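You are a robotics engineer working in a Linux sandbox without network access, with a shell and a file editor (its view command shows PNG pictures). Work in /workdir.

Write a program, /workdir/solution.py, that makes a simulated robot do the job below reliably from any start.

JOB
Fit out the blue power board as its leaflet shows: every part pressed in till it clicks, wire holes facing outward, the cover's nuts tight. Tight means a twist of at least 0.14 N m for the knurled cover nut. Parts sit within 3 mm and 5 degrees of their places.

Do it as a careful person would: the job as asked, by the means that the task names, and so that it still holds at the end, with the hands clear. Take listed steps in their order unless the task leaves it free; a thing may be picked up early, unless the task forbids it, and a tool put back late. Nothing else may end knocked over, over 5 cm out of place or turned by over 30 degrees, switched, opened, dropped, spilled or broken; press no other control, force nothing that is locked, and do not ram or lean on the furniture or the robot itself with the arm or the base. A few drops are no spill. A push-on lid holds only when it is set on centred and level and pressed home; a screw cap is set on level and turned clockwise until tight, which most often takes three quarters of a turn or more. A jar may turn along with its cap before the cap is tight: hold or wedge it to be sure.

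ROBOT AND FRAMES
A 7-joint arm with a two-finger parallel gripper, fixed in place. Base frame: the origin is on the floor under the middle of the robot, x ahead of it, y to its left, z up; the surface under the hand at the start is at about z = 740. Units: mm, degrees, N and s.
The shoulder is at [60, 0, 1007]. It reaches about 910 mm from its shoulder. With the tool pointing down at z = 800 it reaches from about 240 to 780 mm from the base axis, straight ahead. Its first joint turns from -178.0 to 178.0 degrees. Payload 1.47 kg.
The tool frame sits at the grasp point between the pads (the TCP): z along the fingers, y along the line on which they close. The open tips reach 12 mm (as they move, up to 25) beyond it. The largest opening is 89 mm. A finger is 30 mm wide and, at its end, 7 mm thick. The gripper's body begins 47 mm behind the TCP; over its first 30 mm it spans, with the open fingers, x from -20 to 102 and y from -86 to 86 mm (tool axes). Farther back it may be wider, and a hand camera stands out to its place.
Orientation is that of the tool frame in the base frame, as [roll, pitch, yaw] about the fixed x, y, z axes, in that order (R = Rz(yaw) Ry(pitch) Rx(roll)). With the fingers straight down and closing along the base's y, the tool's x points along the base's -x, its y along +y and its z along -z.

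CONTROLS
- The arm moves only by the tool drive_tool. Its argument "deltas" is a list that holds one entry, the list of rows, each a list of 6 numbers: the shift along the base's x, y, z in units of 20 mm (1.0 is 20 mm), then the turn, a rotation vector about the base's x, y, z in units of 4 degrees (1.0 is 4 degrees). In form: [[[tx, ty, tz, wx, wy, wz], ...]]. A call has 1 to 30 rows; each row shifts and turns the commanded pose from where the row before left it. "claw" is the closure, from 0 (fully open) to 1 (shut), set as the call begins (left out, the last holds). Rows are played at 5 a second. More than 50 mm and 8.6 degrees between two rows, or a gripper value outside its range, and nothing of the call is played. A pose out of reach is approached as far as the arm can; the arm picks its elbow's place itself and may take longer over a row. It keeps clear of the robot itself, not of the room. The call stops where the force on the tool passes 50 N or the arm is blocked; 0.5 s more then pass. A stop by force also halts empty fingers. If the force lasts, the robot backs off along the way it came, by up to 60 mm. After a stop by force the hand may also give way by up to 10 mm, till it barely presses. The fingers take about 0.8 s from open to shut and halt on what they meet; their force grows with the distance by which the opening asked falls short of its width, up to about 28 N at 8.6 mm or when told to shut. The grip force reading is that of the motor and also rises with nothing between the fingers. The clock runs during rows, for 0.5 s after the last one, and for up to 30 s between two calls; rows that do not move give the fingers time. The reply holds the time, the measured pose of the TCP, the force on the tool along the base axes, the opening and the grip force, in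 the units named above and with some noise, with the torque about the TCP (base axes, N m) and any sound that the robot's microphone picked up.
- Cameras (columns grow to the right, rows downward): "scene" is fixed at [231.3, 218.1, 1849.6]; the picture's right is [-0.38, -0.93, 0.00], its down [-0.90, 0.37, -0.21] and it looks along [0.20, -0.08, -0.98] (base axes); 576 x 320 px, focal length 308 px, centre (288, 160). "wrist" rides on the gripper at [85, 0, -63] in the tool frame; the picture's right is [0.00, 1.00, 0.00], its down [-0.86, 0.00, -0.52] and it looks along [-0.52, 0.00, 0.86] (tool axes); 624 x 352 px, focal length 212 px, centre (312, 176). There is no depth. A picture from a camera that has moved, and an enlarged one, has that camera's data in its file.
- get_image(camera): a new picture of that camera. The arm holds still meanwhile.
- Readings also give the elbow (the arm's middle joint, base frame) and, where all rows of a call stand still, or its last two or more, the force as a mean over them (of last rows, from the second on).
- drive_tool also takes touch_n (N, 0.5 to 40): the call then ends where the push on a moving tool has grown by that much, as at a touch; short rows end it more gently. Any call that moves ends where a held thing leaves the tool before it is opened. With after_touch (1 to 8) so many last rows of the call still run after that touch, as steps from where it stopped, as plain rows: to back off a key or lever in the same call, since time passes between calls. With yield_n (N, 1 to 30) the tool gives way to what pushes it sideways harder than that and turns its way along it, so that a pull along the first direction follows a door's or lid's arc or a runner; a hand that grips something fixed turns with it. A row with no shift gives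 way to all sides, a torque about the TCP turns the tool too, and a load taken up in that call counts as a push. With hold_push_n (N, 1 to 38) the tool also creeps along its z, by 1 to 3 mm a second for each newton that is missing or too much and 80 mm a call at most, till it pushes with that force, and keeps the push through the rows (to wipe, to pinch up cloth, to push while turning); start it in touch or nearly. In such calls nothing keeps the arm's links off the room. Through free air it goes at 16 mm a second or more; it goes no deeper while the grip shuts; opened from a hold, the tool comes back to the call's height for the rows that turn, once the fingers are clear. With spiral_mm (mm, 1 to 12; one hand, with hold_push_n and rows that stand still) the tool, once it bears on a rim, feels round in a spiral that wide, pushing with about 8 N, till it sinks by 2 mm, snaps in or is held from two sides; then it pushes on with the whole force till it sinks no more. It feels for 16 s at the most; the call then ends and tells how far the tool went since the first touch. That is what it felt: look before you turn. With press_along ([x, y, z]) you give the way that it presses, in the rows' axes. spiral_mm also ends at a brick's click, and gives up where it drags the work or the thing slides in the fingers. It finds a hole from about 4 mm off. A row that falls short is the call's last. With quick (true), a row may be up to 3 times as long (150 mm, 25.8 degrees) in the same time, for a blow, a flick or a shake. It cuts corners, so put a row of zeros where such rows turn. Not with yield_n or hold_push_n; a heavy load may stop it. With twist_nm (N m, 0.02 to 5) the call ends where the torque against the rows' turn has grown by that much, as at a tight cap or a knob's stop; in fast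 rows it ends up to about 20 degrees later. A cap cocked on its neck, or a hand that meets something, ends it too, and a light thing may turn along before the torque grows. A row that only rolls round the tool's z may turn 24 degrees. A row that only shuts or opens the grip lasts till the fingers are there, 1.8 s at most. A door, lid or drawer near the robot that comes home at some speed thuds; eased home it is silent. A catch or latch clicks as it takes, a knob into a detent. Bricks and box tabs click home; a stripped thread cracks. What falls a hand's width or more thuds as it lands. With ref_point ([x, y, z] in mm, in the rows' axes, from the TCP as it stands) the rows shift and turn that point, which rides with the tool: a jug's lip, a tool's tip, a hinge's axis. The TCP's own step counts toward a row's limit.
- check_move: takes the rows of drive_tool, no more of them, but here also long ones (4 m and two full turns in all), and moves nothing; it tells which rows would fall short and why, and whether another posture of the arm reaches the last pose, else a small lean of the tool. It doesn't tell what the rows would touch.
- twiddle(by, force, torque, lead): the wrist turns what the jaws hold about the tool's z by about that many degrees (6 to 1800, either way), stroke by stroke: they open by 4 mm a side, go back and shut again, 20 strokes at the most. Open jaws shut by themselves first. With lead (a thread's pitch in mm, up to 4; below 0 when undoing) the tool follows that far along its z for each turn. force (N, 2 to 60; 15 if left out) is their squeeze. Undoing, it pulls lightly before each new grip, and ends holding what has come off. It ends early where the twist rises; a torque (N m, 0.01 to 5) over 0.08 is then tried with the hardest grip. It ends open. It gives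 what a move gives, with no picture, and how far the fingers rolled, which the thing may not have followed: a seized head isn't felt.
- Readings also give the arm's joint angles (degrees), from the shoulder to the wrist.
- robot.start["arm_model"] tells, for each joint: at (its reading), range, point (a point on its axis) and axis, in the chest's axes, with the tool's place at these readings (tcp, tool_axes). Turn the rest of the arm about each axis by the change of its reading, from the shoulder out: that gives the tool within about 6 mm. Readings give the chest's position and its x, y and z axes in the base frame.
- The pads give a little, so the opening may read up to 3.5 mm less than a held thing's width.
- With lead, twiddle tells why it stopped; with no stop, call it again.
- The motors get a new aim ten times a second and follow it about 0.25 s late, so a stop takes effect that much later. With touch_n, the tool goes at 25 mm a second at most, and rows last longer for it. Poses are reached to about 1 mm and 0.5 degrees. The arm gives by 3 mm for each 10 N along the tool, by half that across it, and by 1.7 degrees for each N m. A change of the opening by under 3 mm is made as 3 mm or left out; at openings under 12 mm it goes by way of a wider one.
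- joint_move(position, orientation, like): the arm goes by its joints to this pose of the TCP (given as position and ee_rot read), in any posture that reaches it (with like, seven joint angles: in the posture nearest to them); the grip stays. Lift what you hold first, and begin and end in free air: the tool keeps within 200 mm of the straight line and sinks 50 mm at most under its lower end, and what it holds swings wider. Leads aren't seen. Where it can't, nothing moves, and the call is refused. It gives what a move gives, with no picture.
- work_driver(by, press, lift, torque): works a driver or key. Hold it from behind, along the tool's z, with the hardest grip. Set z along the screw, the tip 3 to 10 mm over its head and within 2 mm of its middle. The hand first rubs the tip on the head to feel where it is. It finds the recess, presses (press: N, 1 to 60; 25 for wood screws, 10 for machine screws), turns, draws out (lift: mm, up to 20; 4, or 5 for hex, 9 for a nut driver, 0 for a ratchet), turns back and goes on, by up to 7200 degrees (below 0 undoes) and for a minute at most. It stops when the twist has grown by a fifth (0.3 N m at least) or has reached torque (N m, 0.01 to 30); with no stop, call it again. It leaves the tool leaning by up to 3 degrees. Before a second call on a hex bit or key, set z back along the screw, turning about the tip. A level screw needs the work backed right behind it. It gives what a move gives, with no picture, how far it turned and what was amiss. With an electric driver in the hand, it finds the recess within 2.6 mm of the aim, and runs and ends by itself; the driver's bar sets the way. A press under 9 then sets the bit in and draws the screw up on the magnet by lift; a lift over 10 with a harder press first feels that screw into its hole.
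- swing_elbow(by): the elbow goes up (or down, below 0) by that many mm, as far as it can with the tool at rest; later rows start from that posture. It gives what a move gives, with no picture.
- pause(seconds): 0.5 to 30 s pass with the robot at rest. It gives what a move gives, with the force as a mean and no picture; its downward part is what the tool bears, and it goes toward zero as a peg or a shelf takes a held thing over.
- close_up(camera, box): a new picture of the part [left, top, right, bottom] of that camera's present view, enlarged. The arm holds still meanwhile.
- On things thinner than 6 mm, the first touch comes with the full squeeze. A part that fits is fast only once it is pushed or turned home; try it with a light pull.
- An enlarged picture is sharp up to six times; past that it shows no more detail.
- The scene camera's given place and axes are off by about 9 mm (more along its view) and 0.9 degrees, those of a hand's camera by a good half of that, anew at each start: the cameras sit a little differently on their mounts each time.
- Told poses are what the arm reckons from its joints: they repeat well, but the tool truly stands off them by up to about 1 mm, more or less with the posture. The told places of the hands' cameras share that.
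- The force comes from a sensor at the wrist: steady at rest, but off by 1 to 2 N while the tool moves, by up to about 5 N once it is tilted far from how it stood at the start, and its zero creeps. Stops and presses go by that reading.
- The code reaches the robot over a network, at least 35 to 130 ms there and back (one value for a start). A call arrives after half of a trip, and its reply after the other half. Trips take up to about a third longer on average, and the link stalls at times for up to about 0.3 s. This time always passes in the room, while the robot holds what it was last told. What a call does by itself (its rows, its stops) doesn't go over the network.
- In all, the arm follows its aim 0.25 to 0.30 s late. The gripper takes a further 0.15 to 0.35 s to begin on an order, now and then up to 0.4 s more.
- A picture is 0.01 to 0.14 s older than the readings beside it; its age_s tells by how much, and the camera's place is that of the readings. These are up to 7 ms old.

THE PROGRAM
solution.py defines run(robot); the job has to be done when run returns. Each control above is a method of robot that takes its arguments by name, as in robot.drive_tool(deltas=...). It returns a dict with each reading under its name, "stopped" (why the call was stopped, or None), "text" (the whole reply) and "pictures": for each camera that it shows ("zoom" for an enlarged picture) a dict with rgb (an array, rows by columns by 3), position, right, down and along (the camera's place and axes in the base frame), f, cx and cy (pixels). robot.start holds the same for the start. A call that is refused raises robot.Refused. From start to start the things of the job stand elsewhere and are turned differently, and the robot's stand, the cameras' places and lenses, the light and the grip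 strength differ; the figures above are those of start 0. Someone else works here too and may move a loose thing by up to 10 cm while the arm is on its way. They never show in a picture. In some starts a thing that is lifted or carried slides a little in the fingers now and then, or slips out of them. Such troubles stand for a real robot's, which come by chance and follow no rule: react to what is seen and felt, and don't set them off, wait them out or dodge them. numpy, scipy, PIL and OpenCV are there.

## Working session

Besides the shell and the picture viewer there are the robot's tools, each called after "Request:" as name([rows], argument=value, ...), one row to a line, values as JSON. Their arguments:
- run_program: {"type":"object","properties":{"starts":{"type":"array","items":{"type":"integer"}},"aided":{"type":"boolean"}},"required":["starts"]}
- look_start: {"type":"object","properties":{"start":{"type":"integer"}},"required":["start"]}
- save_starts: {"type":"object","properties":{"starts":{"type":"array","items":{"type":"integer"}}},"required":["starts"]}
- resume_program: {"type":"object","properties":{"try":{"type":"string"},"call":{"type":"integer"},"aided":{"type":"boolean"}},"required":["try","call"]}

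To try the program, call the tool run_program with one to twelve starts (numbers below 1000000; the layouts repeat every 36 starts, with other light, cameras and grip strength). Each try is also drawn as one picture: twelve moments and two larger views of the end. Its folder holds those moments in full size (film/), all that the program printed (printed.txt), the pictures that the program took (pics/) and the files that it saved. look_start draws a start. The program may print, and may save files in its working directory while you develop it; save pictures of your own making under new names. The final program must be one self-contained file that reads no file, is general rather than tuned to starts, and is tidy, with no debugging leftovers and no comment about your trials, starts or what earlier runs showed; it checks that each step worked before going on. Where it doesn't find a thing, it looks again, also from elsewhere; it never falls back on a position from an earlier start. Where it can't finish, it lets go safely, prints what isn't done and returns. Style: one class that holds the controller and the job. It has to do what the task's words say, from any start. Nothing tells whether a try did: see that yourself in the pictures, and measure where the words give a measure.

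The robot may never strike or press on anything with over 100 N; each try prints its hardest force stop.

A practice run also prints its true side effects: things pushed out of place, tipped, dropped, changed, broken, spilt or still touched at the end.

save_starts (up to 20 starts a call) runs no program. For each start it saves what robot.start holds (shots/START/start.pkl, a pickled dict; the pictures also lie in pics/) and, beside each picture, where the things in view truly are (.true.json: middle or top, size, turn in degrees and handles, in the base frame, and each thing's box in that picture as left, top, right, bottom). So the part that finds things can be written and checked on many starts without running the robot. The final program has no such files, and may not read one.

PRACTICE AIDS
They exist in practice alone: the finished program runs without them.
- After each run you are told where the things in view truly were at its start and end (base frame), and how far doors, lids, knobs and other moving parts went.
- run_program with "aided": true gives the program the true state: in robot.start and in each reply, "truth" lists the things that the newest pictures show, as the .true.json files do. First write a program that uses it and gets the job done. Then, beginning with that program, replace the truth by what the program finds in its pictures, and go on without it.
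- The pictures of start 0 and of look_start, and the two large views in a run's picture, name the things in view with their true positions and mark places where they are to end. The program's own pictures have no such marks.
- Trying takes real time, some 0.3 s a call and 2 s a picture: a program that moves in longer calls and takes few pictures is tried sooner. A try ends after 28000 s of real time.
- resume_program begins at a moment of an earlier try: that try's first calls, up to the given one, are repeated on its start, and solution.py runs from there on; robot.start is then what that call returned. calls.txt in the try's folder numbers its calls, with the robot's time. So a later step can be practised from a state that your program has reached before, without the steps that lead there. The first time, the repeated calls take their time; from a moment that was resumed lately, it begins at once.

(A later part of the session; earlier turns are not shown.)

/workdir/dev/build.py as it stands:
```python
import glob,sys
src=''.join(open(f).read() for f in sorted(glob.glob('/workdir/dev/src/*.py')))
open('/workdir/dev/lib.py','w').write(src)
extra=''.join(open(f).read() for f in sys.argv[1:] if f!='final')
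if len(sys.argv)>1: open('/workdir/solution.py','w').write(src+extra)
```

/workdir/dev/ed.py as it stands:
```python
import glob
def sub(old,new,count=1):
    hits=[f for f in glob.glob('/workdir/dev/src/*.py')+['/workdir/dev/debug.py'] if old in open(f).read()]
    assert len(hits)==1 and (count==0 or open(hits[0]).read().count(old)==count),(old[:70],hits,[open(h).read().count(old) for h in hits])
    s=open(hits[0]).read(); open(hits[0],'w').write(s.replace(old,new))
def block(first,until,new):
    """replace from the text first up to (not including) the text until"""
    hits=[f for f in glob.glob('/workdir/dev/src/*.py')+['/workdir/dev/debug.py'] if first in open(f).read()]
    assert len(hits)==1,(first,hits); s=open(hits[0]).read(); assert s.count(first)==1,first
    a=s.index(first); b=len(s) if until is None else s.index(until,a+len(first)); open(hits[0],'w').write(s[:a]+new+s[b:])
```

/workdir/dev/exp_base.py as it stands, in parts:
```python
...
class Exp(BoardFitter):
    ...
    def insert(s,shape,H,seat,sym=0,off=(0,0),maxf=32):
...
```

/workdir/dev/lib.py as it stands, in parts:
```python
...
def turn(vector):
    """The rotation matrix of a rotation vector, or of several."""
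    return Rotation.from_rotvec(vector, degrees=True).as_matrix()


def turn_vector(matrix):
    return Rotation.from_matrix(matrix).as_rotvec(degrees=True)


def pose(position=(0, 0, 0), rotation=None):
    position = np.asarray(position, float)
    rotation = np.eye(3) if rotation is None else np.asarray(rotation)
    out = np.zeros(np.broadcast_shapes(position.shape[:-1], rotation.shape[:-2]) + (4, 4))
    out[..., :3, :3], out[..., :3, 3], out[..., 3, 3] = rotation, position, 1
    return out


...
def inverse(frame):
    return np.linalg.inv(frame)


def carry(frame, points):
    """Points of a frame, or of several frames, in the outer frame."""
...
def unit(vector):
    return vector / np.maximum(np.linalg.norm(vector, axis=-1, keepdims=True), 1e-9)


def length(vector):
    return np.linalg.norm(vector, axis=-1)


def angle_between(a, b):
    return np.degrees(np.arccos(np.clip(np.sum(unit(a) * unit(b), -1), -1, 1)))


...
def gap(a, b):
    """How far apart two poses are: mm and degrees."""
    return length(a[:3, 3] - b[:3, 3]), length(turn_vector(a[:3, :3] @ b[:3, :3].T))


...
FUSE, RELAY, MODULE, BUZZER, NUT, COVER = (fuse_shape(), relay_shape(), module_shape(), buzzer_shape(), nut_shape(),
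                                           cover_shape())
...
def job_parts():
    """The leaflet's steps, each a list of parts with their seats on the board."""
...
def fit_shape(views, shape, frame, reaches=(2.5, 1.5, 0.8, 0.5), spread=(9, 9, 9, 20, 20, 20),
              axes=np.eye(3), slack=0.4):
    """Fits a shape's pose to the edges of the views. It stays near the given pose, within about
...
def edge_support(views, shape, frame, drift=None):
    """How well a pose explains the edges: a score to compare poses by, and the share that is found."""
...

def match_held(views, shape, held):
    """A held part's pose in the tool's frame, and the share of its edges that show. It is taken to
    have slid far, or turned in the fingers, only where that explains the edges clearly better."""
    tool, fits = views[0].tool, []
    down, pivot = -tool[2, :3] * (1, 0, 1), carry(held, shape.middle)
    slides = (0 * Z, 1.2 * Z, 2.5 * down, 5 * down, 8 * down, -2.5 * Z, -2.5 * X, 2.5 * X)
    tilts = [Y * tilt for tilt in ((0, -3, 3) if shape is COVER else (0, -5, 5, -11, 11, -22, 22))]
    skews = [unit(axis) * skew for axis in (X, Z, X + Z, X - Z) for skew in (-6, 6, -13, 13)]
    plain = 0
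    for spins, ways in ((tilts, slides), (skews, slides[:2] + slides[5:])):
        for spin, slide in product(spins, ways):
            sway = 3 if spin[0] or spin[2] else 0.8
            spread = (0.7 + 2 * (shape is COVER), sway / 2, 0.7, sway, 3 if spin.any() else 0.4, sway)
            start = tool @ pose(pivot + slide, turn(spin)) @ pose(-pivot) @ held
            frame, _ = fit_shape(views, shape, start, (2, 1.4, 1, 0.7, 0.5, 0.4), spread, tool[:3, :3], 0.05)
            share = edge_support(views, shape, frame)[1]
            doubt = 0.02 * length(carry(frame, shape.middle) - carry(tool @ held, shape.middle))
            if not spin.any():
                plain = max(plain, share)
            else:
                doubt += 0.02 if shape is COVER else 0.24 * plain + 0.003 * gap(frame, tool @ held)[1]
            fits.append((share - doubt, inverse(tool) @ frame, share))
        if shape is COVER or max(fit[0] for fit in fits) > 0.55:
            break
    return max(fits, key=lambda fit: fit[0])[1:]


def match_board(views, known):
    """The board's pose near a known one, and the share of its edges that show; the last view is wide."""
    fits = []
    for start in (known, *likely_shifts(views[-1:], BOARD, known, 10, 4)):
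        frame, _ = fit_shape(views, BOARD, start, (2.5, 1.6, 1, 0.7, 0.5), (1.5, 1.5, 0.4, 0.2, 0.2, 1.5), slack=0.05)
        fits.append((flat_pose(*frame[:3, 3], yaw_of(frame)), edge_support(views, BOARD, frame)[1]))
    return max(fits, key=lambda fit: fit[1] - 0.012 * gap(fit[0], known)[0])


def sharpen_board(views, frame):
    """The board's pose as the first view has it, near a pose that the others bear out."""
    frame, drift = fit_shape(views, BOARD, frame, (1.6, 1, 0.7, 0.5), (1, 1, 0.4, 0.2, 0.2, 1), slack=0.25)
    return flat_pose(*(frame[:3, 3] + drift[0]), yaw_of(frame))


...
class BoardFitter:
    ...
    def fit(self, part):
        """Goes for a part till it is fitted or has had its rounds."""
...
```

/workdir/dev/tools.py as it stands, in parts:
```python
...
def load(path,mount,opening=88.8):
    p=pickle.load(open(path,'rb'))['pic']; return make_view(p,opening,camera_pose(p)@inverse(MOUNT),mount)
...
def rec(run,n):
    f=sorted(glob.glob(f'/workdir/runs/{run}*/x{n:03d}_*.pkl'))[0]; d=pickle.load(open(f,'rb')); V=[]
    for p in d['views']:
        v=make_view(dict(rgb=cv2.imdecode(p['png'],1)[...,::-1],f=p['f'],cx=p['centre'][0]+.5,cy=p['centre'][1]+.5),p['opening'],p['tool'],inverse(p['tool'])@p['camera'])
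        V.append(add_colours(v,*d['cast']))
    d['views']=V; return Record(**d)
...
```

View /tmp/a.png

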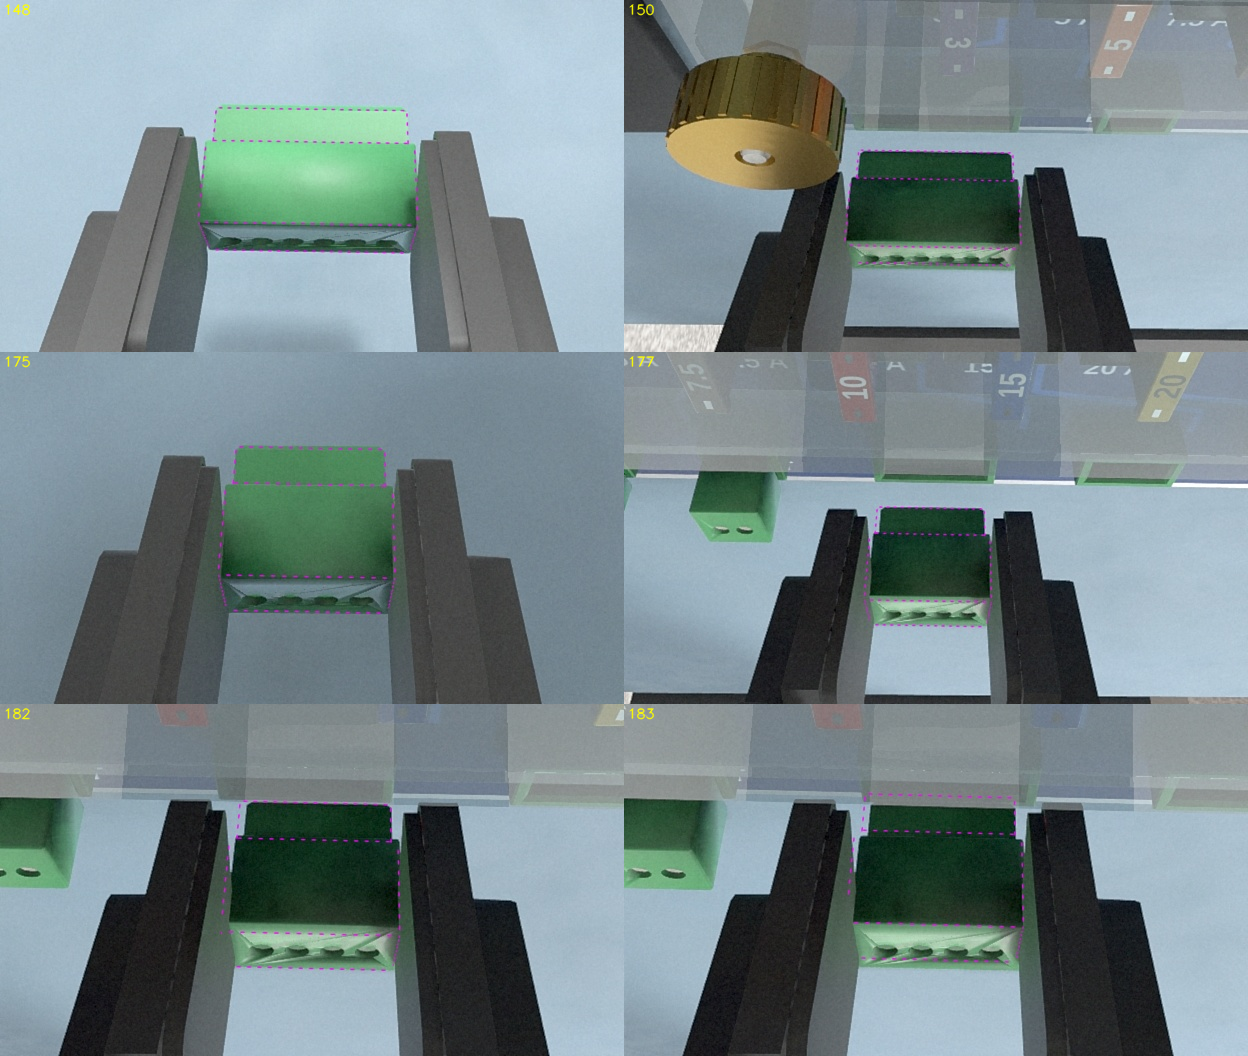

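```bash
cd /workdir/dev; cat > /tmp/s.py <<'E'
import sys; sys.path.insert(0,'/workdir/dev')
from tools import *
P={p.name:p for s in job_parts() for p in s}
for run in sorted(glob.glob('/workdir/runs/02[46]*')):
  prev=None; first=None
  for f in sorted(glob.glob(run+'/x*.pkl')):
    tag=f.split('_')[-1][:-4]
    if tag=='last': prev=None; k=0
    if tag!='held': continue
    d=pickle.load(open(f,'rb')); sh=P[d['part']].shape; k+=1
    g=-d['views'][0]['tool'][2,:3]; ch=carry(d['got'],sh.middle)-carry(d['prior'],sh.middle); rot=turn_vector(d['got'][:3,:3]@d['prior'][:3,:3].T)
    if k<=2 and (length(ch)>(1.6 if k==1 else 0.9) or length(rot)>2): print(run[-7:],os.path.basename(f)[:4],d['part'],'k',k,ch.round(1),rot.round(0),'g',g.round(1),'was',prev if prev is None else prev.round(1))
    prev=g
E
python3 /tmp/s.py
```

```text
start12 x047 blue fuse k 2 [-1.4  0.   2. ] [-0. -0.  0.] g [-0.6  0.   0.8] was [-0.6 -0.   0.8]
start12 x068 yellow fuse k 1 [-0.2  0.1 -2.6] [-0. -0.  0.] g [-0. -0.  1.] was None
start12 x110 yellow relay k 2 [1.4 0.4 2.3] [0. 0. 0.] g [ 0.5 -0.   0.9] was [-0.9 -0.   0.5]
start12 x115 teal relay k 2 [-0.5  0.1  0.8] [0. 0. 0.] g [ 0.6 -0.   0.8] was [-0.8  0.   0.6]
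start14 x042 brown fuse k 2 [-0.7 -0.   0.7] [ 0. -0. -0.] g [ 0.1 -0.   1. ] was [-0.  0.  1.]
start14 x051 orange fuse k 1 [-0.1 -0.2 -0.5] [-0.  8. -0.] g [0.3 0.  1. ] was None
start14 x067 purple fuse k 2 [-0.6  0.   0.9] [-0.  0. -0.] g [ 0. -0.  1.] was [ 0. -0.  1.]
start14 x101 grey relay k 1 [-1.   0.1 -3. ] [0. 0. 0.] g [ 0.6 -0.   0.8] was None
start14 x123 teal relay k 1 [-1.9  0.1  1.5] [-0. -0.  0.] g [-0.9 -0.   0.4] was None
start14 x178 4 pole terminal k 2 [-0.6 -0.   0.7] [-0. -0.  0.] g [0. 0. 1.] was [ 0. -0.  1.]
start14 x196 5 pole terminal k 2 [-0.7  0.   0.9] [-0.  0.  0.] g [ 0.1 -0.   1. ] was [ 0. -0.  1.]
start27 x022 orange fuse k 1 [0.1 0.  3.4] [-0. -5.  0.] g [0. 0. 1.] was None
start27 x027 orange fuse k 2 [ 0.4 -0.1  1.8] [ 0. -0. -0.] g [ 0.3 -0.   0.9] was [-0.9 -0.   0.4]
start27 x032 brown fuse k 2 [ 1.  -0.   2.3] [ 0.  0. -0.] g [0.4 0.  0.9] was [-0.9  0.   0.5]
start27 x036 red fuse k 1 [ 0.2 -0.  -2.1] [-0. -0.  0.] g [0.4 0.  0.9] was None
start27 x041 red fuse k 2 [-0.4 -0.   0.1] [-0.  6.  0.] g [-0.1  0.   1. ] was [-0.  0.  1.]
start27 x098 yellow relay k 2 [1.3 0.2 1.9] [ 0.  0. -0.] g [ 0.5 -0.   0.9] was [-0.9  0.   0.5]
start27 x116 teal relay k 2 [-0.6 -0.1  1. ] [-0.  0.  0.] g [-0. -0.  1.] was [ 0. -0.  1.]
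start27 x156 2 pole terminal k 1 [-2.4  0.   1.1] [ 0.  0. -0.] g [-0.9 -0.   0.5] was None
start27 x161 2 pole terminal k 2 [-0.1 -0.   1.1] [-0.  0.  0.] g [0.4 0.  0.9] was [-0.9 -0.   0.4]
start27 x166 4 pole terminal k 2 [0.7 0.  2. ] [-0.  0.  0.] g [ 0.4 -0.   0.9] was [-0.9  0.   0.4]
start27 x171 3 pole terminal k 2 [-0.2 -0.   1. ] [-0.  0.  0.] g [0.4 0.  0.9] was [-0.9 -0.   0.4]
_start3 x022 orange fuse k 1 [-0.3 -0.3  2.2] [-0.  0. -0.] g [ 0. -0.  1.] was None
_start3 x090 grey relay k 2 [-0.2  0.   1.5] [-0.  0. -0.] g [-0. -0.  1.] was [-0.  0.  1.]
_start3 x108 teal relay k 2 [0.7 0.1 1.8] [ 0.  0. -0.] g [ 0.5 -0.   0.9] was [-0.9  0.   0.5]
_start3 x143 4 pole terminal k 2 [-0.2 -0.1  1. ] [-0.  0.  0.] g [0.4 0.  0.9] was [-0.9 -0.   0.4]
_start3 x153 5 pole terminal k 2 [-0.2 -0.1  1. ] [-0.  0.  0.] g [0.4 0.  0.9] was [-0.9 -0.   0.4]
start41 x005 purple fuse k 2 [0.1 0.  2.6] [ 0.  5. -0.] g [0.1 0.  1. ] was [ 0. -0.  1.]
start41 x016 orange fuse k 2 [ 0.2 -0.   1.5] [-0. -0.  0.] g [ 0.4 -0.   0.9] was [-0.9  0.   0.4]
start41 x053 red fuse k 2 [-0.2  0.   1.1] [ 0. -0.  0.] g [0.3 0.  0.9] was [-0.9  0.   0.4]
start41 x091 left nut k 1 [-0.1 -0.   2.4] [-0.  0. -0.] g [-0. -0.  1.] was None
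start41 x101 left nut k 1 [0.8 0.1 1.4] [-5. -5.  4.] g [ 0. -0.  1.] was None
start41 x139 right nut k 1 [-1.5 -0.   0.9] [0. 0. 0.] g [0. 0. 1.] was None
start47 x088 black relay k 1 [-2.1 -0.1  1.3] [ 0.  0. -0.] g [-0. -0.  1.] was None
start47 x173 3 pole terminal k 2 [-0.3 -0.   1. ] [-0.  0.  0.] g [ 0.4 -0.   0.9] was [-0.9 -0.   0.4]
start56 x015 orange fuse k 2 [ 0.1 -0.   5. ] [ 0.  8. -0.] g [ 0. -0.  1.] was [ 0. -0.  1.]
start56 x043 blue fuse k 1 [-2.1 -0.1  0.4] [-0. -0.  0.] g [0. 0. 1.] was None
start56 x049 blue fuse k 2 [-0.1 -0.1  1.2] [-0. -0.  0.] g [0.4 0.  0.9] was [-0.9 -0.   0.4]
start56 x059 yellow fuse k 2 [ 0.7 -0.1  2.2] [-0. -0.  0.] g [ 0.4 -0.   0.9] was [-0.9  0.   0.4]
start56 x094 grey relay k 2 [0.2 0.1 1.5] [0. 0. 0.] g [-0.9 -0.   0.4] was [0.4 0.  0.9]
start56 x144 6 pole terminal k 1 [-1.7 -0.   1.8] [-0. -0. -0.] g [-0.7 -0.   0.7] was None
start56 x150 6 pole terminal k 2 [-0.3  0.  -0.1] [-0.  4.  0.] g [ 0.4 -0.   0.9] was [-0.9 -0.   0.4]
start56 x156 6 pole terminal k 2 [-0.2  0.1  1. ] [-0.  0.  0.] g [ 0.4 -0.   0.9] was [-0.9  0.   0.4]
start56 x177 4 pole terminal k 2 [ 0.4 -0.2 -2. ] [ 0.  0. -0.] g [ 0.4 -0.   0.9] was [-0.9 -0.   0.4]
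start60 x004 purple fuse k 1 [0.5 0.1 0.5] [-3. -0.  3.] g [ 0.4 -0.   0.9] was None
start60 x123 right nut k 1 [-0.1 -0.   2.5] [ 0.  0. -0.] g [-0. -0.  1.] was None
start60 x127 right nut k 1 [ 0.8 -0.1  0.8] [ -0. -13.  -0.] g [0. 0. 1.] was None
```

```bash
cd /workdir/dev; cat > /tmp/e.py <<'E'
import sys; sys.path.insert(0,'/workdir/dev')
from ed import *
block('''def match_held(''','''def match_board''','''def match_held(views, shape, held, downs):
    """A held part's pose in the tool's frame, and the share of its edges that show. If it was carried
    with these ways down, it may well have slid along them. It is taken to have slid otherwise, or to have
    turned in the fingers, only where that explains the edges clearly better."""
    tool, pivot, fits, plain = views[0].tool, carry(held, shape.middle), [], 0
    ways = unit(np.array(downs or [-tool[2, :3]]) * (1, 0, 1))
    nudges = [0 * Z, 1.2 * Z, -2.5 * Z, -2.5 * X, 2.5 * X]
    slides = [way * far for way in ways for far in (2, 4, 6, 8.5)]
    tilts = [Y * tilt for tilt in ((0, -3, 3) if shape is COVER else (0, -5, 5, -11, 11, -22, 22))]
    skews = [unit(axis) * skew for axis in (X, Z, X + Z, X - Z) for skew in (-6, 6, -13, 13)]
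    for spins, shifts in ((tilts, nudges + slides), (skews, nudges)):
        for spin, slide in product(spins, shifts):
            sway = 3 if spin[0] or spin[2] else 0.8
            spread = (0.7 + 2 * (shape is COVER), sway / 2, 0.7, sway, 3 if spin.any() else 0.4, sway)
            start = tool @ pose(pivot + slide, turn(spin)) @ pose(-pivot) @ held
            frame, _ = fit_shape(views, shape, start, (2, 1.4, 1, 0.7, 0.5, 0.4), spread, tool[:3, :3], 0.05)
            share, way = edge_support(views, shape, frame)[1], carry(inverse(tool) @ frame, shape.middle) - pivot
            astray = length(way - ways * np.maximum(0, ways @ way)[:, None]).min()
            doubt = 0.012 * length(way) + (0.04 if downs else 0.008) * astray
            if spin.any():
                doubt += 0.02 if shape is COVER else 0.24 * plain + 0.003 * gap(frame, tool @ held)[1]
            else:
                plain = max(plain, share)
            fits.append((share - doubt, inverse(tool) @ frame, share))
        if shape is COVER or max(fit[0] for fit in fits) > 0.55:
            break
    return max(fits, key=lambda fit: fit[0])[1:]


''')
E
python3 /tmp/e.py; python3 build.py; export OMP_NUM_THREADS=1 OPENBLAS_NUM_THREADS=1; cat > /tmp/h.py <<'E'
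import sys; sys.path.insert(0,'/workdir/dev')
from tools import *
P={p.name:p for s in job_parts() for p in s}
for run in sys.argv[1:]:
  for f in sorted(glob.glob(f'/workdir/runs/{run}/x*.pkl')):
    tag=f.split('_')[-1][:-4]
    if tag=='last': k=0
    if tag!='held': continue
    k+=1
    if k>2: continue
    n=int(os.path.basename(f)[1:4]); d=rec(run,n); p=P[d.part]; t=time.time(); g=-d.views[0].tool[2,:3]
    if k==1: prev=g; continue
    downs=[g] if angle_between(g,prev)<20 else [prev,prev+g,g]
    old=edge_support(d.views,p.shape,d.views[0].tool@d.got)[1]
    fr,sh=match_held(d.views,p.shape,d.prior,downs); G=gap(fr,d.got); m=lambda f:(carry(f,p.shape.middle)-carry(d.prior,p.shape.middle)).round(1)
    if G[0]>.7 or G[1]>2: print(run,n,d.part,'old %.2f new %.2f'%(old,sh),m(d.got),m(fr),turn_vector(fr[:3,:3]@d.prior[:3,:3].T).round(0),prev.round(1),g.round(1),'%.1fs'%(time.time()-t),flush=True)
E
(python3 /tmp/h.py 024_start12 024_start14 026_start56 026_start41 > /tmp/h1.txt &  python3 /tmp/h.py 024_start27 024_start3 026_start47 026_start60 > /tmp/h2.txt; wait); cat /tmp/h1.txt /tmp/h2.txt
```

```text
024_start12 19 orange fuse old 0.69 new 0.74 [ 0.2 -0.1  0.4] [-1.1 -0.   1.6] [-0. -0.  0.] [-0.9 -0.   0.4] [0.4 0.  0.9] 0.6s
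024_start12 73 yellow fuse old 0.54 new 0.62 [-0.1 -0.  -0. ] [-1.7 -0.   1.1] [ 0. -0. -0.] [-0.9 -0.   0.4] [0.3 0.  0.9] 0.6s
024_start12 110 yellow relay old 0.63 new 0.65 [1.4 0.4 2.3] [1.3 0.3 3. ] [0. 0. 0.] [-0.9 -0.   0.5] [ 0.5 -0.   0.9] 0.6s
024_start14 9 yellow fuse old 0.60 new 0.65 [-0.1  0.  -0. ] [-1.5 -0.   1.2] [ 0. -0. -0.] [-0.9 -0.   0.4] [0.4 0.  0.9] 0.6s
024_start14 25 red fuse old 0.31 new 0.46 [0.1 0.1 0.1] [-0.3 -0.1 -0.2] [ 5.  1. -5.] [-0.9  0.   0.5] [0.3 0.  1. ] 1.0s
024_start14 37 red fuse old 0.43 new 0.58 [-0.1 -0.  -0. ] [-0.  0.  0.] [ 0. -5. -0.] [ 0.4 -0.   0.9] [-0.  0.  1.] 0.9s
024_start14 42 brown fuse old 0.79 new 0.77 [-0.7 -0.   0.7] [-0.2  0.   0.2] [ 0. -0. -0.] [-0.  0.  1.] [ 0.1 -0.   1. ] 0.3s
024_start14 67 purple fuse old 0.76 new 0.74 [-0.6  0.   0.9] [-0.1  0.   0.2] [ 0.  0. -0.] [ 0. -0.  1.] [ 0. -0.  1.] 0.3s
024_start14 173 2 pole terminal old 0.52 new 0.67 [-0.1 -0.  -0.1] [-0.1 -0.  -0. ] [2. 0. 2.] [-0.9 -0.   0.4] [0.4 0.  0.9] 0.9s
024_start14 178 4 pole terminal old 0.75 new 0.73 [-0.6 -0.   0.7] [-0.1 -0.   0.1] [ 0. -0. -0.] [ 0. -0.  1.] [0. 0. 1.] 0.4s
024_start14 196 5 pole terminal old 0.66 new 0.64 [-0.7  0.   0.9] [-0.1  0.   0.1] [-0.  0.  0.] [ 0. -0.  1.] [ 0.1 -0.   1. ] 0.4s
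026_start56 15 orange fuse old 0.76 new 0.58 [ 0.1 -0.   5. ] [-0.   0.1  3.8] [ 0.  0. -0.] [ 0. -0.  1.] [ 0. -0.  1.] 0.7s
026_start56 20 orange fuse old 0.69 new 0.73 [-0.3  0.1 -0.2] [-1.6  0.   1. ] [ 0. -0. -0.] [-0.9  0.   0.4] [0.3 0.  0.9] 0.6s
026_start56 49 blue fuse old 0.60 new 0.64 [-0.1 -0.1  1.2] [-0.8 -0.1  1.9] [-0. -0.  0.] [-0.9 -0.   0.4] [0.4 0.  0.9] 0.6s
026_start56 94 grey relay old 0.51 new 0.73 [0.2 0.1 1.5] [-1.3 -0.1  4.1] [ 0.  0. -0.] [0.4 0.  0.9] [-0.9 -0.   0.4] 0.6s
026_start56 150 6 pole terminal old 0.67 new 0.68 [-0.3  0.  -0.1] [-1.6 -0.   1.1] [ 0. -0. -0.] [-0.9 -0.   0.4] [ 0.4 -0.   0.9] 0.7s
026_start56 177 4 pole terminal old 0.56 new 0.60 [ 0.4 -0.2 -2. ] [-1.8  0.1  1.1] [ 0. -0. -0.] [-0.9 -0.   0.4] [ 0.4 -0.   0.9] 0.6s
026_start41 16 orange fuse old 0.69 new 0.70 [ 0.2 -0.   1.5] [-0.5 -0.   2.2] [-0. -0.  0.] [-0.9  0.   0.4] [ 0.4 -0.   0.9] 0.6s
026_start41 53 red fuse old 0.70 new 0.75 [-0.2  0.   1.1] [-1.   0.   1.8] [ 0. -0. -0.] [-0.9  0.   0.4] [0.3 0.  0.9] 0.6s
026_start41 84 left nut old 0.82 new 0.82 [-0.5 -0.   0.5] [-0.1 -0.  -0.1] [-0. -0.  0.] [0. 0. 1.] [-0.  0.  1.] 0.3s
024_start27 103 teal relay old 0.30 new 0.46 [-0.1 -0.  -0.2] [0.3 0.1 1.4] [-6. -0.  6.] [-0.9  0.   0.4] [ 0.5 -0.   0.9] 1.1s
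024_start27 116 teal relay old 0.78 new 0.75 [-0.6 -0.1  1. ] [-0.1 -0.1  0.3] [0. 0. 0.] [ 0. -0.  1.] [-0. -0.  1.] 0.4s
024_start27 161 2 pole terminal old 0.67 new 0.69 [-0.1 -0.   1.1] [-0.8 -0.   1.9] [-0.  0.  0.] [-0.9 -0.   0.4] [0.4 0.  0.9] 0.6s
024_start27 171 3 pole terminal old 0.70 new 0.71 [-0.2 -0.   1. ] [-0.7 -0.1  1.6] [-0. -0.  0.] [-0.9 -0.   0.4] [0.4 0.  0.9] 0.6s
024_start3 23 orange fuse old 0.55 new 0.68 [ 0.  -0.3  0. ] [0. 0. 0.] [-4. -0.  1.] [ 0. -0.  1.] [ 0. -0.  1.] 0.7s
024_start3 46 red fuse old 0.56 new 0.64 [-0.2  0.  -0.2] [-1.7  0.1  1. ] [ 0. -0. -0.] [-0.9 -0.   0.4] [0.3 0.  0.9] 0.6s
026_start47 10 purple fuse old 0.62 new 0.66 [-0.1  0.   0.1] [-1.5 -0.   1.2] [-0. -0.  0.] [-0.9  0.   0.4] [0.4 0.  0.9] 0.6s
026_start47 31 brown fuse old 0.72 new 0.76 [-0.2 -0.  -0. ] [-1.5 -0.   1.1] [ 0. -0. -0.] [-0.9  0.   0.4] [ 0.4 -0.   0.9] 0.6s
026_start47 109 yellow relay old 0.65 new 0.70 [-0.2  0.  -0. ] [-1.1  0.   1.7] [-0.  0.  0.] [-0.8  0.   0.6] [ 0.6 -0.   0.8] 0.6s
026_start47 162 4 pole terminal old 0.64 new 0.68 [0.1 0.  0.1] [-0.9 -0.1  1.6] [-0.  0.  0.] [-0.9  0.   0.4] [0.5 0.  0.9] 0.6s
026_start47 173 3 pole terminal old 0.68 new 0.70 [-0.3 -0.   1. ] [-0.9 -0.1  1.7] [-0.  0.  0.] [-0.9 -0.   0.4] [ 0.4 -0.   0.9] 0.6s
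026_start60 75 yellow fuse old 0.54 new 0.59 [-0.1 -0.  -0. ] [-1.5 -0.1  1.2] [-0. -0.  0.] [-0.9  0.   0.4] [ 0.3 -0.   0.9] 0.9s
```

```bash
cd /workdir/dev; export OMP_NUM_THREADS=1 OPENBLAS_NUM_THREADS=1; cat > /tmp/s.py <<'E'
import sys,re; sys.path.insert(0,'/workdir/dev')
from tools import *
P={p.name:p for s in job_parts() for p in s}
def freefit(v,sh,held):
    ray=unit(carry(held,sh.middle)-(inverse(v.tool)@v.camera)[:3,3]); ax=v.tool[:3,:3]@np.c_[np.cross(Y,ray),Y,ray]
    f,_=fit_shape([v],sh,v.tool@held,(1,.7,.5,.4,.3,.3,.3),(.7,.4,8,.8,.4,.8),ax,.05); return ((carry(f,sh.middle)-carry(v.tool@held,sh.middle))@ax)[[0,2]]
for run in sys.argv[1:]:
  H=[];S=None
  for l in open(f'/workdir/runs/{run}/printed.txt'):
    m=re.search(r'x(\d+) (\w+)',l)
    if m and m[2]=='last': H=[];S=None;np_=0
    if m and m[2]=='held': H.append(int(m[1]))
    if m and m[2]=='sharp': S=int(m[1])
    if ' push ' in l: np_+=1; snap='SNAP' in l
    if 'let go' in l and S:
        d=rec(run,S); p=P[d.part]
        if not p.shape.pins: continue
        seat=sharpen_board(d.views,d.prior)@p.seat; pos=np.array(re.search(r'let go \[(.*?)\]',l)[1].split(),float); T=d.views[0].tool
        ways=unit(T[:3,:2].T*(1,1,0)); e=pos-seat[:3,3]; R=[rec(run,n) for n in H]
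        ref=R[0].got; last=(T@R[-1].got)[:3,3]-(T@ref)[:3,3]; e-=last
        print(run[-2:],S,p.name[:9].ljust(9),'tries',np_,'snap' if snap else '    ','tilt %2.0f'%angle_between(T[:3,2],-Z),'true hold-first',(-np.r_[ways@e,e[2]]).round(1),'free',*[freefit(r.views[0],p.shape,ref).round(1) for r in R[:3]])
        S=None
E
(python3 /tmp/s.py 026_start56 026_start41 > /tmp/h1.txt &  python3 /tmp/s.py 026_start47 026_start60 > /tmp/h2.txt; wait); cat /tmp/h1.txt /tmp/h2.txt
```

```text
56 7 purple fu tries 1 snap tilt 22 true hold-first [-0.3 -0.4  0.1] free [-0.   1.3] [-0.1  1.9]
56 21 orange fu tries 1      tilt 20 true hold-first [-0.4  0.4 -3.3] free [-0.1  1.9] [-0.4  1.3]
56 32 brown fus tries 1      tilt 21 true hold-first [-0.4  0.3 -1.6] free [-0.   0.2] [-0.1  1.5]
56 39 red fuse  tries 1      tilt 21 true hold-first [-0.1 -0.  -1.8] free [-0.   1.1] [-0.   1.7]
56 50 blue fuse tries 1 snap tilt 21 true hold-first [-0.8 -0.2 -1.1] free [-0.   0.6] [0.  2.6]
56 60 yellow fu tries 1 snap tilt 21 true hold-first [-0.3  0.1 -2.3] free [-0.  1.] [0.1 1.8]
56 90 black rel tries 1 snap tilt  0 true hold-first [ 0.1  0.1 -1.2] free [-0.1  0.7] [-0.1  0.9]
56 100 grey rela tries 1 snap tilt  0 true hold-first [-0.1  0.1 -0.5] free [-0.   0.5] [-0.   0.2]
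56 118 yellow re tries 1 snap tilt  1 true hold-first [-0.4 -0.3 -0.5] free [-0.1  1. ] [-0.1 -0.3]
56 124 teal rela tries 2 snap tilt 31 true hold-first [-0.9  0.1 -1.4] free [-0.  1.] [-0.1 -0.5] [-0. -0.]
56 131 buzzer    tries 1 snap tilt  0 true hold-first [-0.5 -0.  -0.1] free [-0.  -0.1] [-0.1  0.1]
56 137 module    tries 1 snap tilt  0 true hold-first [-0.4 -0.3 -0.3] free [-0.  -0.1] [-0.  -0.3]
56 151 6 pole te tries 1      tilt 26 true hold-first [-3.9 -0.3 -2.2] free [-0.   0.3] [-0.2  2.8]
56 162 6 pole te tries 1 snap tilt 27 true hold-first [-1.   0.6 -1.1] free [-0.1  0.1] [-0.2  0.5]
56 168 2 pole te tries 1 snap tilt 30 true hold-first [-0.9  0.2 -1.4] free [-0.   0.4] [-0.1 -1.2]
56 178 4 pole te tries 6 snap tilt 23 true hold-first [-2.7  0.4  0.3] free [-0.1  0. ] [-0.5  3.4] [-0.5  2.8]
56 193 3 pole te tries 1 snap tilt 24 true hold-first [-0.8  0.2 -0.8] free [ 0.  -0.2] [-0.1  1.2]
56 203 5 pole te tries 1 snap tilt 24 true hold-first [-1.2 -0.1 -1.5] free [-0.  0.] [ 0. -0.]
41 11 purple fu tries 1 snap tilt 24 true hold-first [-0.2  0.  -1. ] free [-0. -1.] [-0.1  0.7]
41 17 orange fu tries 1 snap tilt 23 true hold-first [-0.4  0.3 -2.9] free [0.  0.7] [0.1 2.2]
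41 43 brown fus tries 1      tilt 20 true hold-first [-0.1  0.2 -2.7] free [0. 1.] [-0.1  1.1]
41 54 red fuse  tries 1      tilt 20 true hold-first [ 0.   0.3 -2.7] free [-0.   0.4] [-0.2  1.9]
41 65 blue fuse tries 1 snap tilt 20 true hold-first [-0.5  0.2 -0.5] free [-0.   0.3] [-0.2  0.5]
41 71 yellow fu tries 1 snap tilt 20 true hold-first [ 0.3 -0.2 -0.3] free [ 0.  -0.5] [-0.1  1.2]
47 11 purple fu tries 1 snap tilt 21 true hold-first [-0.9  0.1  0.1] free [-0.   1.3] [-0.1  1.6]
47 21 orange fu tries 1      tilt 20 true hold-first [-0.7 -0.  -3.6] free [-0.   0.6] [-0.1  0.8]
47 32 brown fus tries 1      tilt 22 true hold-first [-0.7 -0.1 -3.1] free [-0.1  2. ] [-0.2  1.6]
47 43 red fuse  tries 1      tilt 21 true hold-first [-0.4 -0.3 -3.1] free [-0.1  1.3] [-0.1  1.3]
47 54 blue fuse tries 1      tilt 19 true hold-first [-0.3  0.2 -3.1] free [-0.1  1.5] [-0.1  1.1]
47 65 yellow fu tries 1 snap tilt 20 true hold-first [-0.9  0.4  0.1] free [-0.   0.4] [-0.1  0.6]
47 95 black rel tries 1 snap tilt 24 true hold-first [-1.2 -0.1 -1.6] free [ 0.  -0.4] [-0.1 -0.1]
47 105 grey rela tries 1 snap tilt  1 true hold-first [-0.  -0.1 -0. ] free [-0.  -0.2] [0.1 0.8]
47 115 yellow re tries 1 snap tilt  0 true hold-first [ 0.2  0.1 -0.7] free [-0.1  0.2] [0.1 0.5]
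47 121 teal rela tries 1 snap tilt 31 true hold-first [-1.2  0.2 -1. ] free [ 0.  -0.2] [ 0.  -0.3]
47 131 buzzer    tries 1 snap tilt  0 true hold-first [-1.  -0.4 -0.3] free [ 0.  -0.3] [-0.  -0.2]
47 137 module    tries 1 snap tilt  0 true hold-first [ 0.  -0.1  0. ] free [-0.  0.] [ 0.  -0.4]
47 147 6 pole te tries 1 snap tilt 24 true hold-first [-0.9  0.3 -1.1] free [-0.1  0.6] [0.1 0.8]
47 157 2 pole te tries 1 snap tilt 26 true hold-first [-0.8  0.  -1.4] free [0.  0.4] [-0.2 -0.3]
47 163 4 pole te tries 2 snap tilt 27 true hold-first [-2.6  0.5 -1.7] free [-0.1  0.4] [0.1 0.5] [0.  1.4]
47 174 3 pole te tries 1 snap tilt 23 true hold-first [-1.  -0.2 -0.5] free [-0.1  0.6] [-0.1  0.4]
47 180 5 pole te tries 1 snap tilt 24 true hold-first [-0.5  0.1 -1.1] free [ 0.  -0.4] [0.2 0.2]
60 11 purple fu tries 1 snap tilt 20 true hold-first [-0.5  0.2  0.1] free [-0.1  1.7] [-0.2  2.1]
60 21 orange fu tries 1      tilt 20 true hold-first [-0.8  0.3 -2.4] free [-0.   1.4] [-0.2  1. ]
60 32 brown fus tries 1      tilt 20 true hold-first [-0.5 -0.4 -2.4] free [-0.1  1.5] [-0.2  1.4]
60 43 red fuse  tries 1      tilt 20 true hold-first [-0.2  0.  -3. ] free [-0.1  1.3] [-0.2  1. ]
60 65 blue fuse tries 1      tilt 20 true hold-first [-0.4 -0.  -3.5] free [0.  1.2] [-0.1  1.6]
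60 76 yellow fu tries 1 snap tilt 19 true hold-first [-0.6  0.3 -0.2] free [-0.1  1.7] [-0.2  1.8]
```

```bash
cd /workdir/runs; for r in 026_start47 026_start56 026_start41 026_start60; do awk '/== /{p=$0; sub(/.*== /,"",p)} /push/{s=$0; sub(/.*push/,"",s); n=split(s,a,"("); if (n>1) {sub(/^[^(]* [0-9.-]*:[0-9] /,"",s); print substr(p,1,9), s}}' $r/printed.txt | cut -c1-210 | grep -v "relay\|rel " | head -22; done
```

```text
purple fu 4.7:11 3.4:12 2.8:14(0.9,1.0) -0.1:12 SNAP -0.2 [0.6 0.2 3.2]
orange fu 6.7:11 5.5:13(0.3,-0.2) 5.2:14(0.2,-0.2) 3.7:16(-0.2,-0.1) 3.7:18(-0.2,-0.1) 3.7:22(-0.3,-0.1) no snap 3.7 [1.4 0.2 2.5]
orange fu 4.1:12(0.7,-0.2) 3.8:14(0.8,0.1) 0.3:11 SNAP 0.6 [-0.1 0.3 3]
brown fus 6.0:12 5.8:13(0.0,-0.1) 3.9:14(-0.3,-0.1) 3.5:16(-0.4,-0.1) 3.5:21(-0.4,-0.1) 3.4:22(-0.5,-0.1) 3.5:21(-0.6,-0.2) 3.4:22(-0.5,-0.1) 3.4:22(-0.6,-0.1) 3.3:20(-0.7,0.0) 3.3:26(-0.7,0.0) no snap 3.2 [1.6
red fuse  5.8:13(0.6,-0.2) 4.1:12(0.2,-0.1) 3.8:16(0.1,-0.1) 3.8:20(0.1,-0.1) 3.8:22(0.1,-0.1) 3.8:22(-0.1,0.0) 3.8:23(0.0,0.0) 3.7:22(-0.1,0.0) 3.3:20(-0.5,0.2) 3.2:25(-0.5,0.2) no snap 3.2 [-1.3 0.1 3.3]
red fuse  4.4:11 3.8:13(0.4,-0.2) 0.6:11 SNAP 0.8 [0.9 -0.4 2.5]
blue fuse 5.1:13(0.5,-0.3) 3.4:13(0.0,-0.1) 3.4:16(0.0,-0.1) 3.3:20(0.0,-0.1) 3.1:23(-0.1,0.0) 3.1:23(-0.1,0.1) 3.1:23(-0.2,0.1) 3.1:22(-0.2,0.1) no snap 3.1 [0.9 0.1 3.5]
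blue fuse 4.3:11 3.8:13(1.1,0.3) 0.7:11 SNAP 0.9 [1.3 -0.1 2.4]
yellow fu 4.7:10 4.0:11 3.6:13(0.0,-0.2) 2.9:16(0.2,-0.4) -0.3:12(0.0,-0.3) SNAP -0.2 [1.7 -1 2]
grey rela 4.8:10 4.3:12(-0.4,0.0) 4.1:14(-0.4,0.2) 3.5:16(-0.3,-0.1) -0.1:13(-0.6,0.0) SNAP -0.1 [2.7 -0.3 0.6]
yellow re 4.9:10 4.4:12 3.8:15(0.0,-0.2) 0.7:12(-0.2,-0.1) SNAP 0.7 [1 0.1 1]
teal rela 6.3:10 5.6:12(0.2,-1.6) 4.9:14(0.5,-1.4) 4.5:16(0.3,-1.5) 1.1:14(0.0,-1.2) SNAP 1 [2.4 -1.1 3.2]
buzzer 2 1.6:10 1.6:13(0.6,0.3) 1.5:15(0.6,0.3) 0.3:17(0.8,0.5) SNAP 0.3 [2.9 0.1 1.6]
module 1 3.9:10 3.5:12(0.0,-0.2) 2.9:15(0.2,0.1) 0.2:13(0.1,0.0) SNAP 0.2 [-0.5 0.2 3.6]
6 pole te 2.2:11 2.1:14(1.0,0.2) 0.9:16(0.7,0.2) SNAP 0.9 [1 -0.2 0.7]
2 pole te 2.3:14(-0.3,-0.6) 1.2:17(-0.4,-1.0) SNAP 1.2 [-0.8 -0.1 3.7]
4 pole te 9.3:11 9.1:15(1.0,0.1) no snap 9.1 [-0.3 0 1.3]
4 pole te 2.6:13(1.3,-0.1) 1.7:16(0.7,-0.1) SNAP 1.6 [0.5 -0.2 4.2]
3 pole te 0.9:11 0.6:13(0.6,-0.2) -0.2:14(0.4,-0.2) SNAP -0.2 [0.3 1.8 0.6]
5 pole te 2.0:10 1.9:14(0.3,0.0) 0.7:17(0.0,-0.1) SNAP 0.8 [2.3 -0.6 2]
purple fu 5.4:12 5.2:14(-0.1,-0.1) 4.9:17(-0.2,0.0) -0.2:13(-0.7,0.1) SNAP -0.2 [1 1.5 2.8]
orange fu 5.7:11 5.5:13(0.5,-0.1) 3.8:14(0.1,-0.1) 3.7:16(0.1,-0.1) 3.6:20(0.1,-0.1) 3.6:23(0.0,-0.1) 3.6:22(-0.1,0.0) no snap 3.5 [0.8 -1.2 3.7]
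orange fu 4.0:12 3.8:14(1.0,-0.1) 0.4:10 SNAP 0.6 [-0 -0.4 1.8]
brown fus 4.9:13(0.4,-0.4) 3.2:14(0.0,-0.4) 2.7:15(0.1,-0.4) 1.7:18(0.0,-0.4) 1.6:20(-0.1,-0.4) 1.5:24(-0.2,-0.3) 1.5:22(-0.3,-0.3) 1.5:23(-0.3,-0.3) 1.5:21(-0.4,-0.2) 1.5:22(-0.4,-0.2) no snap 1.5 [1 -0 3.6]
red fuse  5.2:11 4.0:12(0.6,-0.2) 3.5:14(0.5,-0.2) 2.2:17(0.2,0.0) 2.2:21(0.2,0.0) 2.2:24(0.1,0.0) 2.1:23(-0.1,0.0) 2.0:23(-0.1,0.1) 2.0:24(-0.1,0.1) 1.9:22(-0.3,0.1) 1.9:20(-0.3,0.1) 1.9:25(-0.3,0.1) no snap 1
blue fuse 5.9:10 5.5:13(0.4,-0.1) 5.0:14(0.1,-0.3) 3.0:14(-0.4,-0.2) -0.0:13(-0.8,0.1) SNAP -0.1 [2.2 -0.7 0.7]
yellow fu 5.2:12 5.0:15(0.2,-0.3) 3.0:15(0.0,-0.4) -0.1:12 SNAP -0 [2.9 0.2 1.5]
grey rela 5.0:11 4.6:14(-0.1,-0.2) 4.0:15(-0.2,-0.3) 0.5:12(-0.1,-0.2) SNAP 0.4 [1.3 1.7 2.5]
yellow re 5.5:10 5.0:12(-0.3,-0.3) 4.5:14(-0.2,-0.3) 4.1:16(-0.2,-0.2) 0.6:12(-0.4,-0.2) SNAP 0.6 [0.8 1 2.5]
teal rela 12.2:12(1.1,-0.6) 12.2:16(1.0,-0.6) no snap 12.1 [-0.4 0.3 3.2]
teal rela 6.0:12 5.2:13(0.2,-0.1) 4.7:16(0.1,-0.1) 1.7:12(-0.2,0.0) SNAP 1.7 [1.3 2 2.8]
buzzer 1 4.0:11 1.8:10 1.6:12(0.9,0.4) 1.5:16(1.0,0.3) 1.4:19(0.9,0.3) 0.1:19(0.7,0.2) SNAP 0.2 [1.7 -0.3 3.5]
module 1 4.5:10 3.8:12(-0.2,0.2) 3.4:15(-0.3,0.1) 0.2:12(-0.1,0.1) SNAP 0.2 [-0.9 0.4 3]
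6 pole te 7.7:10 7.4:12 7.1:15(2.6,-0.2) 6.8:16(2.9,-0.2) 6.2:20(3.1,0.0) 5.2:20(4.1,-0.1) 3.9:21(4.1,-0.2) 2.2:21(4.2,-0.2) no snap 2.3 [2.2 0.6 2.7]
6 pole te 2.5:11 2.3:14(0.6,0.4) 1.3:15(0.1,0.4) SNAP 1.3 [-0 0.1 1.1]
2 pole te 2.7:11 2.6:15(0.3,-0.4) 1.5:17(0.2,-0.4) SNAP 1.6 [1.4 -1.5 2.9]
4 pole te 10.3:11 9.8:15(1.2,0.2) no snap 9.7 [-0.5 -0.2 3.3]
4 pole te 9.8:12 9.8:15(0.3,0.0) no snap 9.8 [-0.2 -0.1 1.1]
4 pole te 10.5:11 10.3:14(0.1,-0.1) no snap 10.4 [-0.6 0.3 2.4]
4 pole te 10.4:12 10.2:15(0.4,0.3) no snap 10.3 [-0.6 -0.6 1.1]
4 pole te 10.1:11 10.1:15(0.5,0.0) no snap 10.1 [0.4 -0.2 0.9]
4 pole te 2.3:10 2.0:14(0.3,0.1) 1.3:18(-0.2,0.4) 0.7:20(-0.6,0.1) SNAP 0.7 [0.9 0.2 3.7]
purple fu 5.7:10 4.7:11 3.9:13(-0.2,0.1) 1.0:8 SNAP 1 [0.3 0.2 1.1]
orange fu 4.0:10 3.3:13(0.4,-0.1) 1.3:14(0.1,-0.1) SNAP 1.3 [0.9 2.7 0.6]
brown fus 3.9:10 3.1:13(0.1,0.3) 2.9:16(0.0,0.4) 2.7:22(0.0,0.3) no snap 2.7 [0.2 -0.3 2.3]
brown fus 4.4:11 4.0:14(0.8,-0.2) 1.1:11 SNAP 1.4 [0.2 -0.4 1.1]
red fuse  5.4:11 4.2:12 3.2:15(0.3,0.2) 1.7:16(0.2,0.4) 1.7:21(0.2,0.3) no snap 1.7 [-1 -0.3 3.9]
blue fuse 5.1:12 3.3:13(-0.1,-0.3) 0.7:12 SNAP 0.7 [0.7 0.2 0.8]
yellow fu 4.9:10 4.0:11 3.5:13(0.2,0.0) 0.3:10 SNAP 0.3 [0.2 0.3 0.3]
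purple fu 5.2:11 5.0:14(0.1,0.4) 3.4:14(-0.4,0.4) -0.1:13(-0.4,0.3) SNAP -0.1 [0.7 1.4 2.7]
orange fu 5.4:10 5.4:13(0.6,-0.1) 3.6:13(0.0,0.0) 3.3:15(0.0,0.0) 2.7:17(0.2,-0.1) 2.5:19(0.0,0.0) 2.5:23(0.0,0.0) 2.4:22(-0.2,0.0) 2.4:21(-0.2,0.0) 2.4:24(-0.3,0.0) no snap 2.4 [2.3 -0.6 2.5]
brown fus 5.2:10 5.2:13(0.6,0.2) 5.1:16(0.6,0.0) 3.2:15(0.3,0.2) 3.0:17(0.3,0.2) 2.7:20(0.2,0.3) 2.7:23(0.2,0.4) 2.6:22(0.0,0.3) 2.7:21(-0.4,0.2) 2.7:22(-0.4,0.2) 2.7:21(-0.4,0.3) 2.7:21(-0.6,0.3) 2.5:25(-0.5,0
red fuse  5.4:12(0.1,-0.1) 5.3:12(-0.2,-0.1) 5.0:16(-0.3,0.0) 3.1:16(-0.8,0.0) 3.1:18(-0.8,0.0) 3.0:21(-0.8,0.0) 3.0:23(-0.9,0.0) 2.9:22(-1.0,0.0) 3.0:23(-0.9,0.0) 2.9:22(-0.9,0.1) 2.9:22(-1.0,0.1) no snap 3 [1
red fuse  4.5:11 4.2:14(0.6,0.1) 1.1:12(-0.5,-0.4) SNAP 1.3 [0.1 0.4 1.7]
blue fuse 5.5:13(0.7,-0.1) 3.9:13(0.1,0.0) 3.7:16(0.1,-0.1) 3.6:19(0.1,0.0) 3.6:23(0.1,0.0) 3.6:21(0.0,-0.1) 3.5:21(-0.1,-0.1) 3.5:23(-0.1,-0.1) 3.5:22(-0.1,-0.1) 3.5:22(-0.2,-0.1) no snap 3.4 [2.7 -1 2.1]
blue fuse 4.4:11 4.3:13(0.4,0.0) 0.9:12(0.0,0.0) SNAP 1.1 [0.7 -0.2 2.8]
yellow fu 5.7:11 5.4:13(0.1,-0.1) 3.3:14(0.1,-0.3) 0.2:12 SNAP 0.1 [0.5 0.3 1.2]
```

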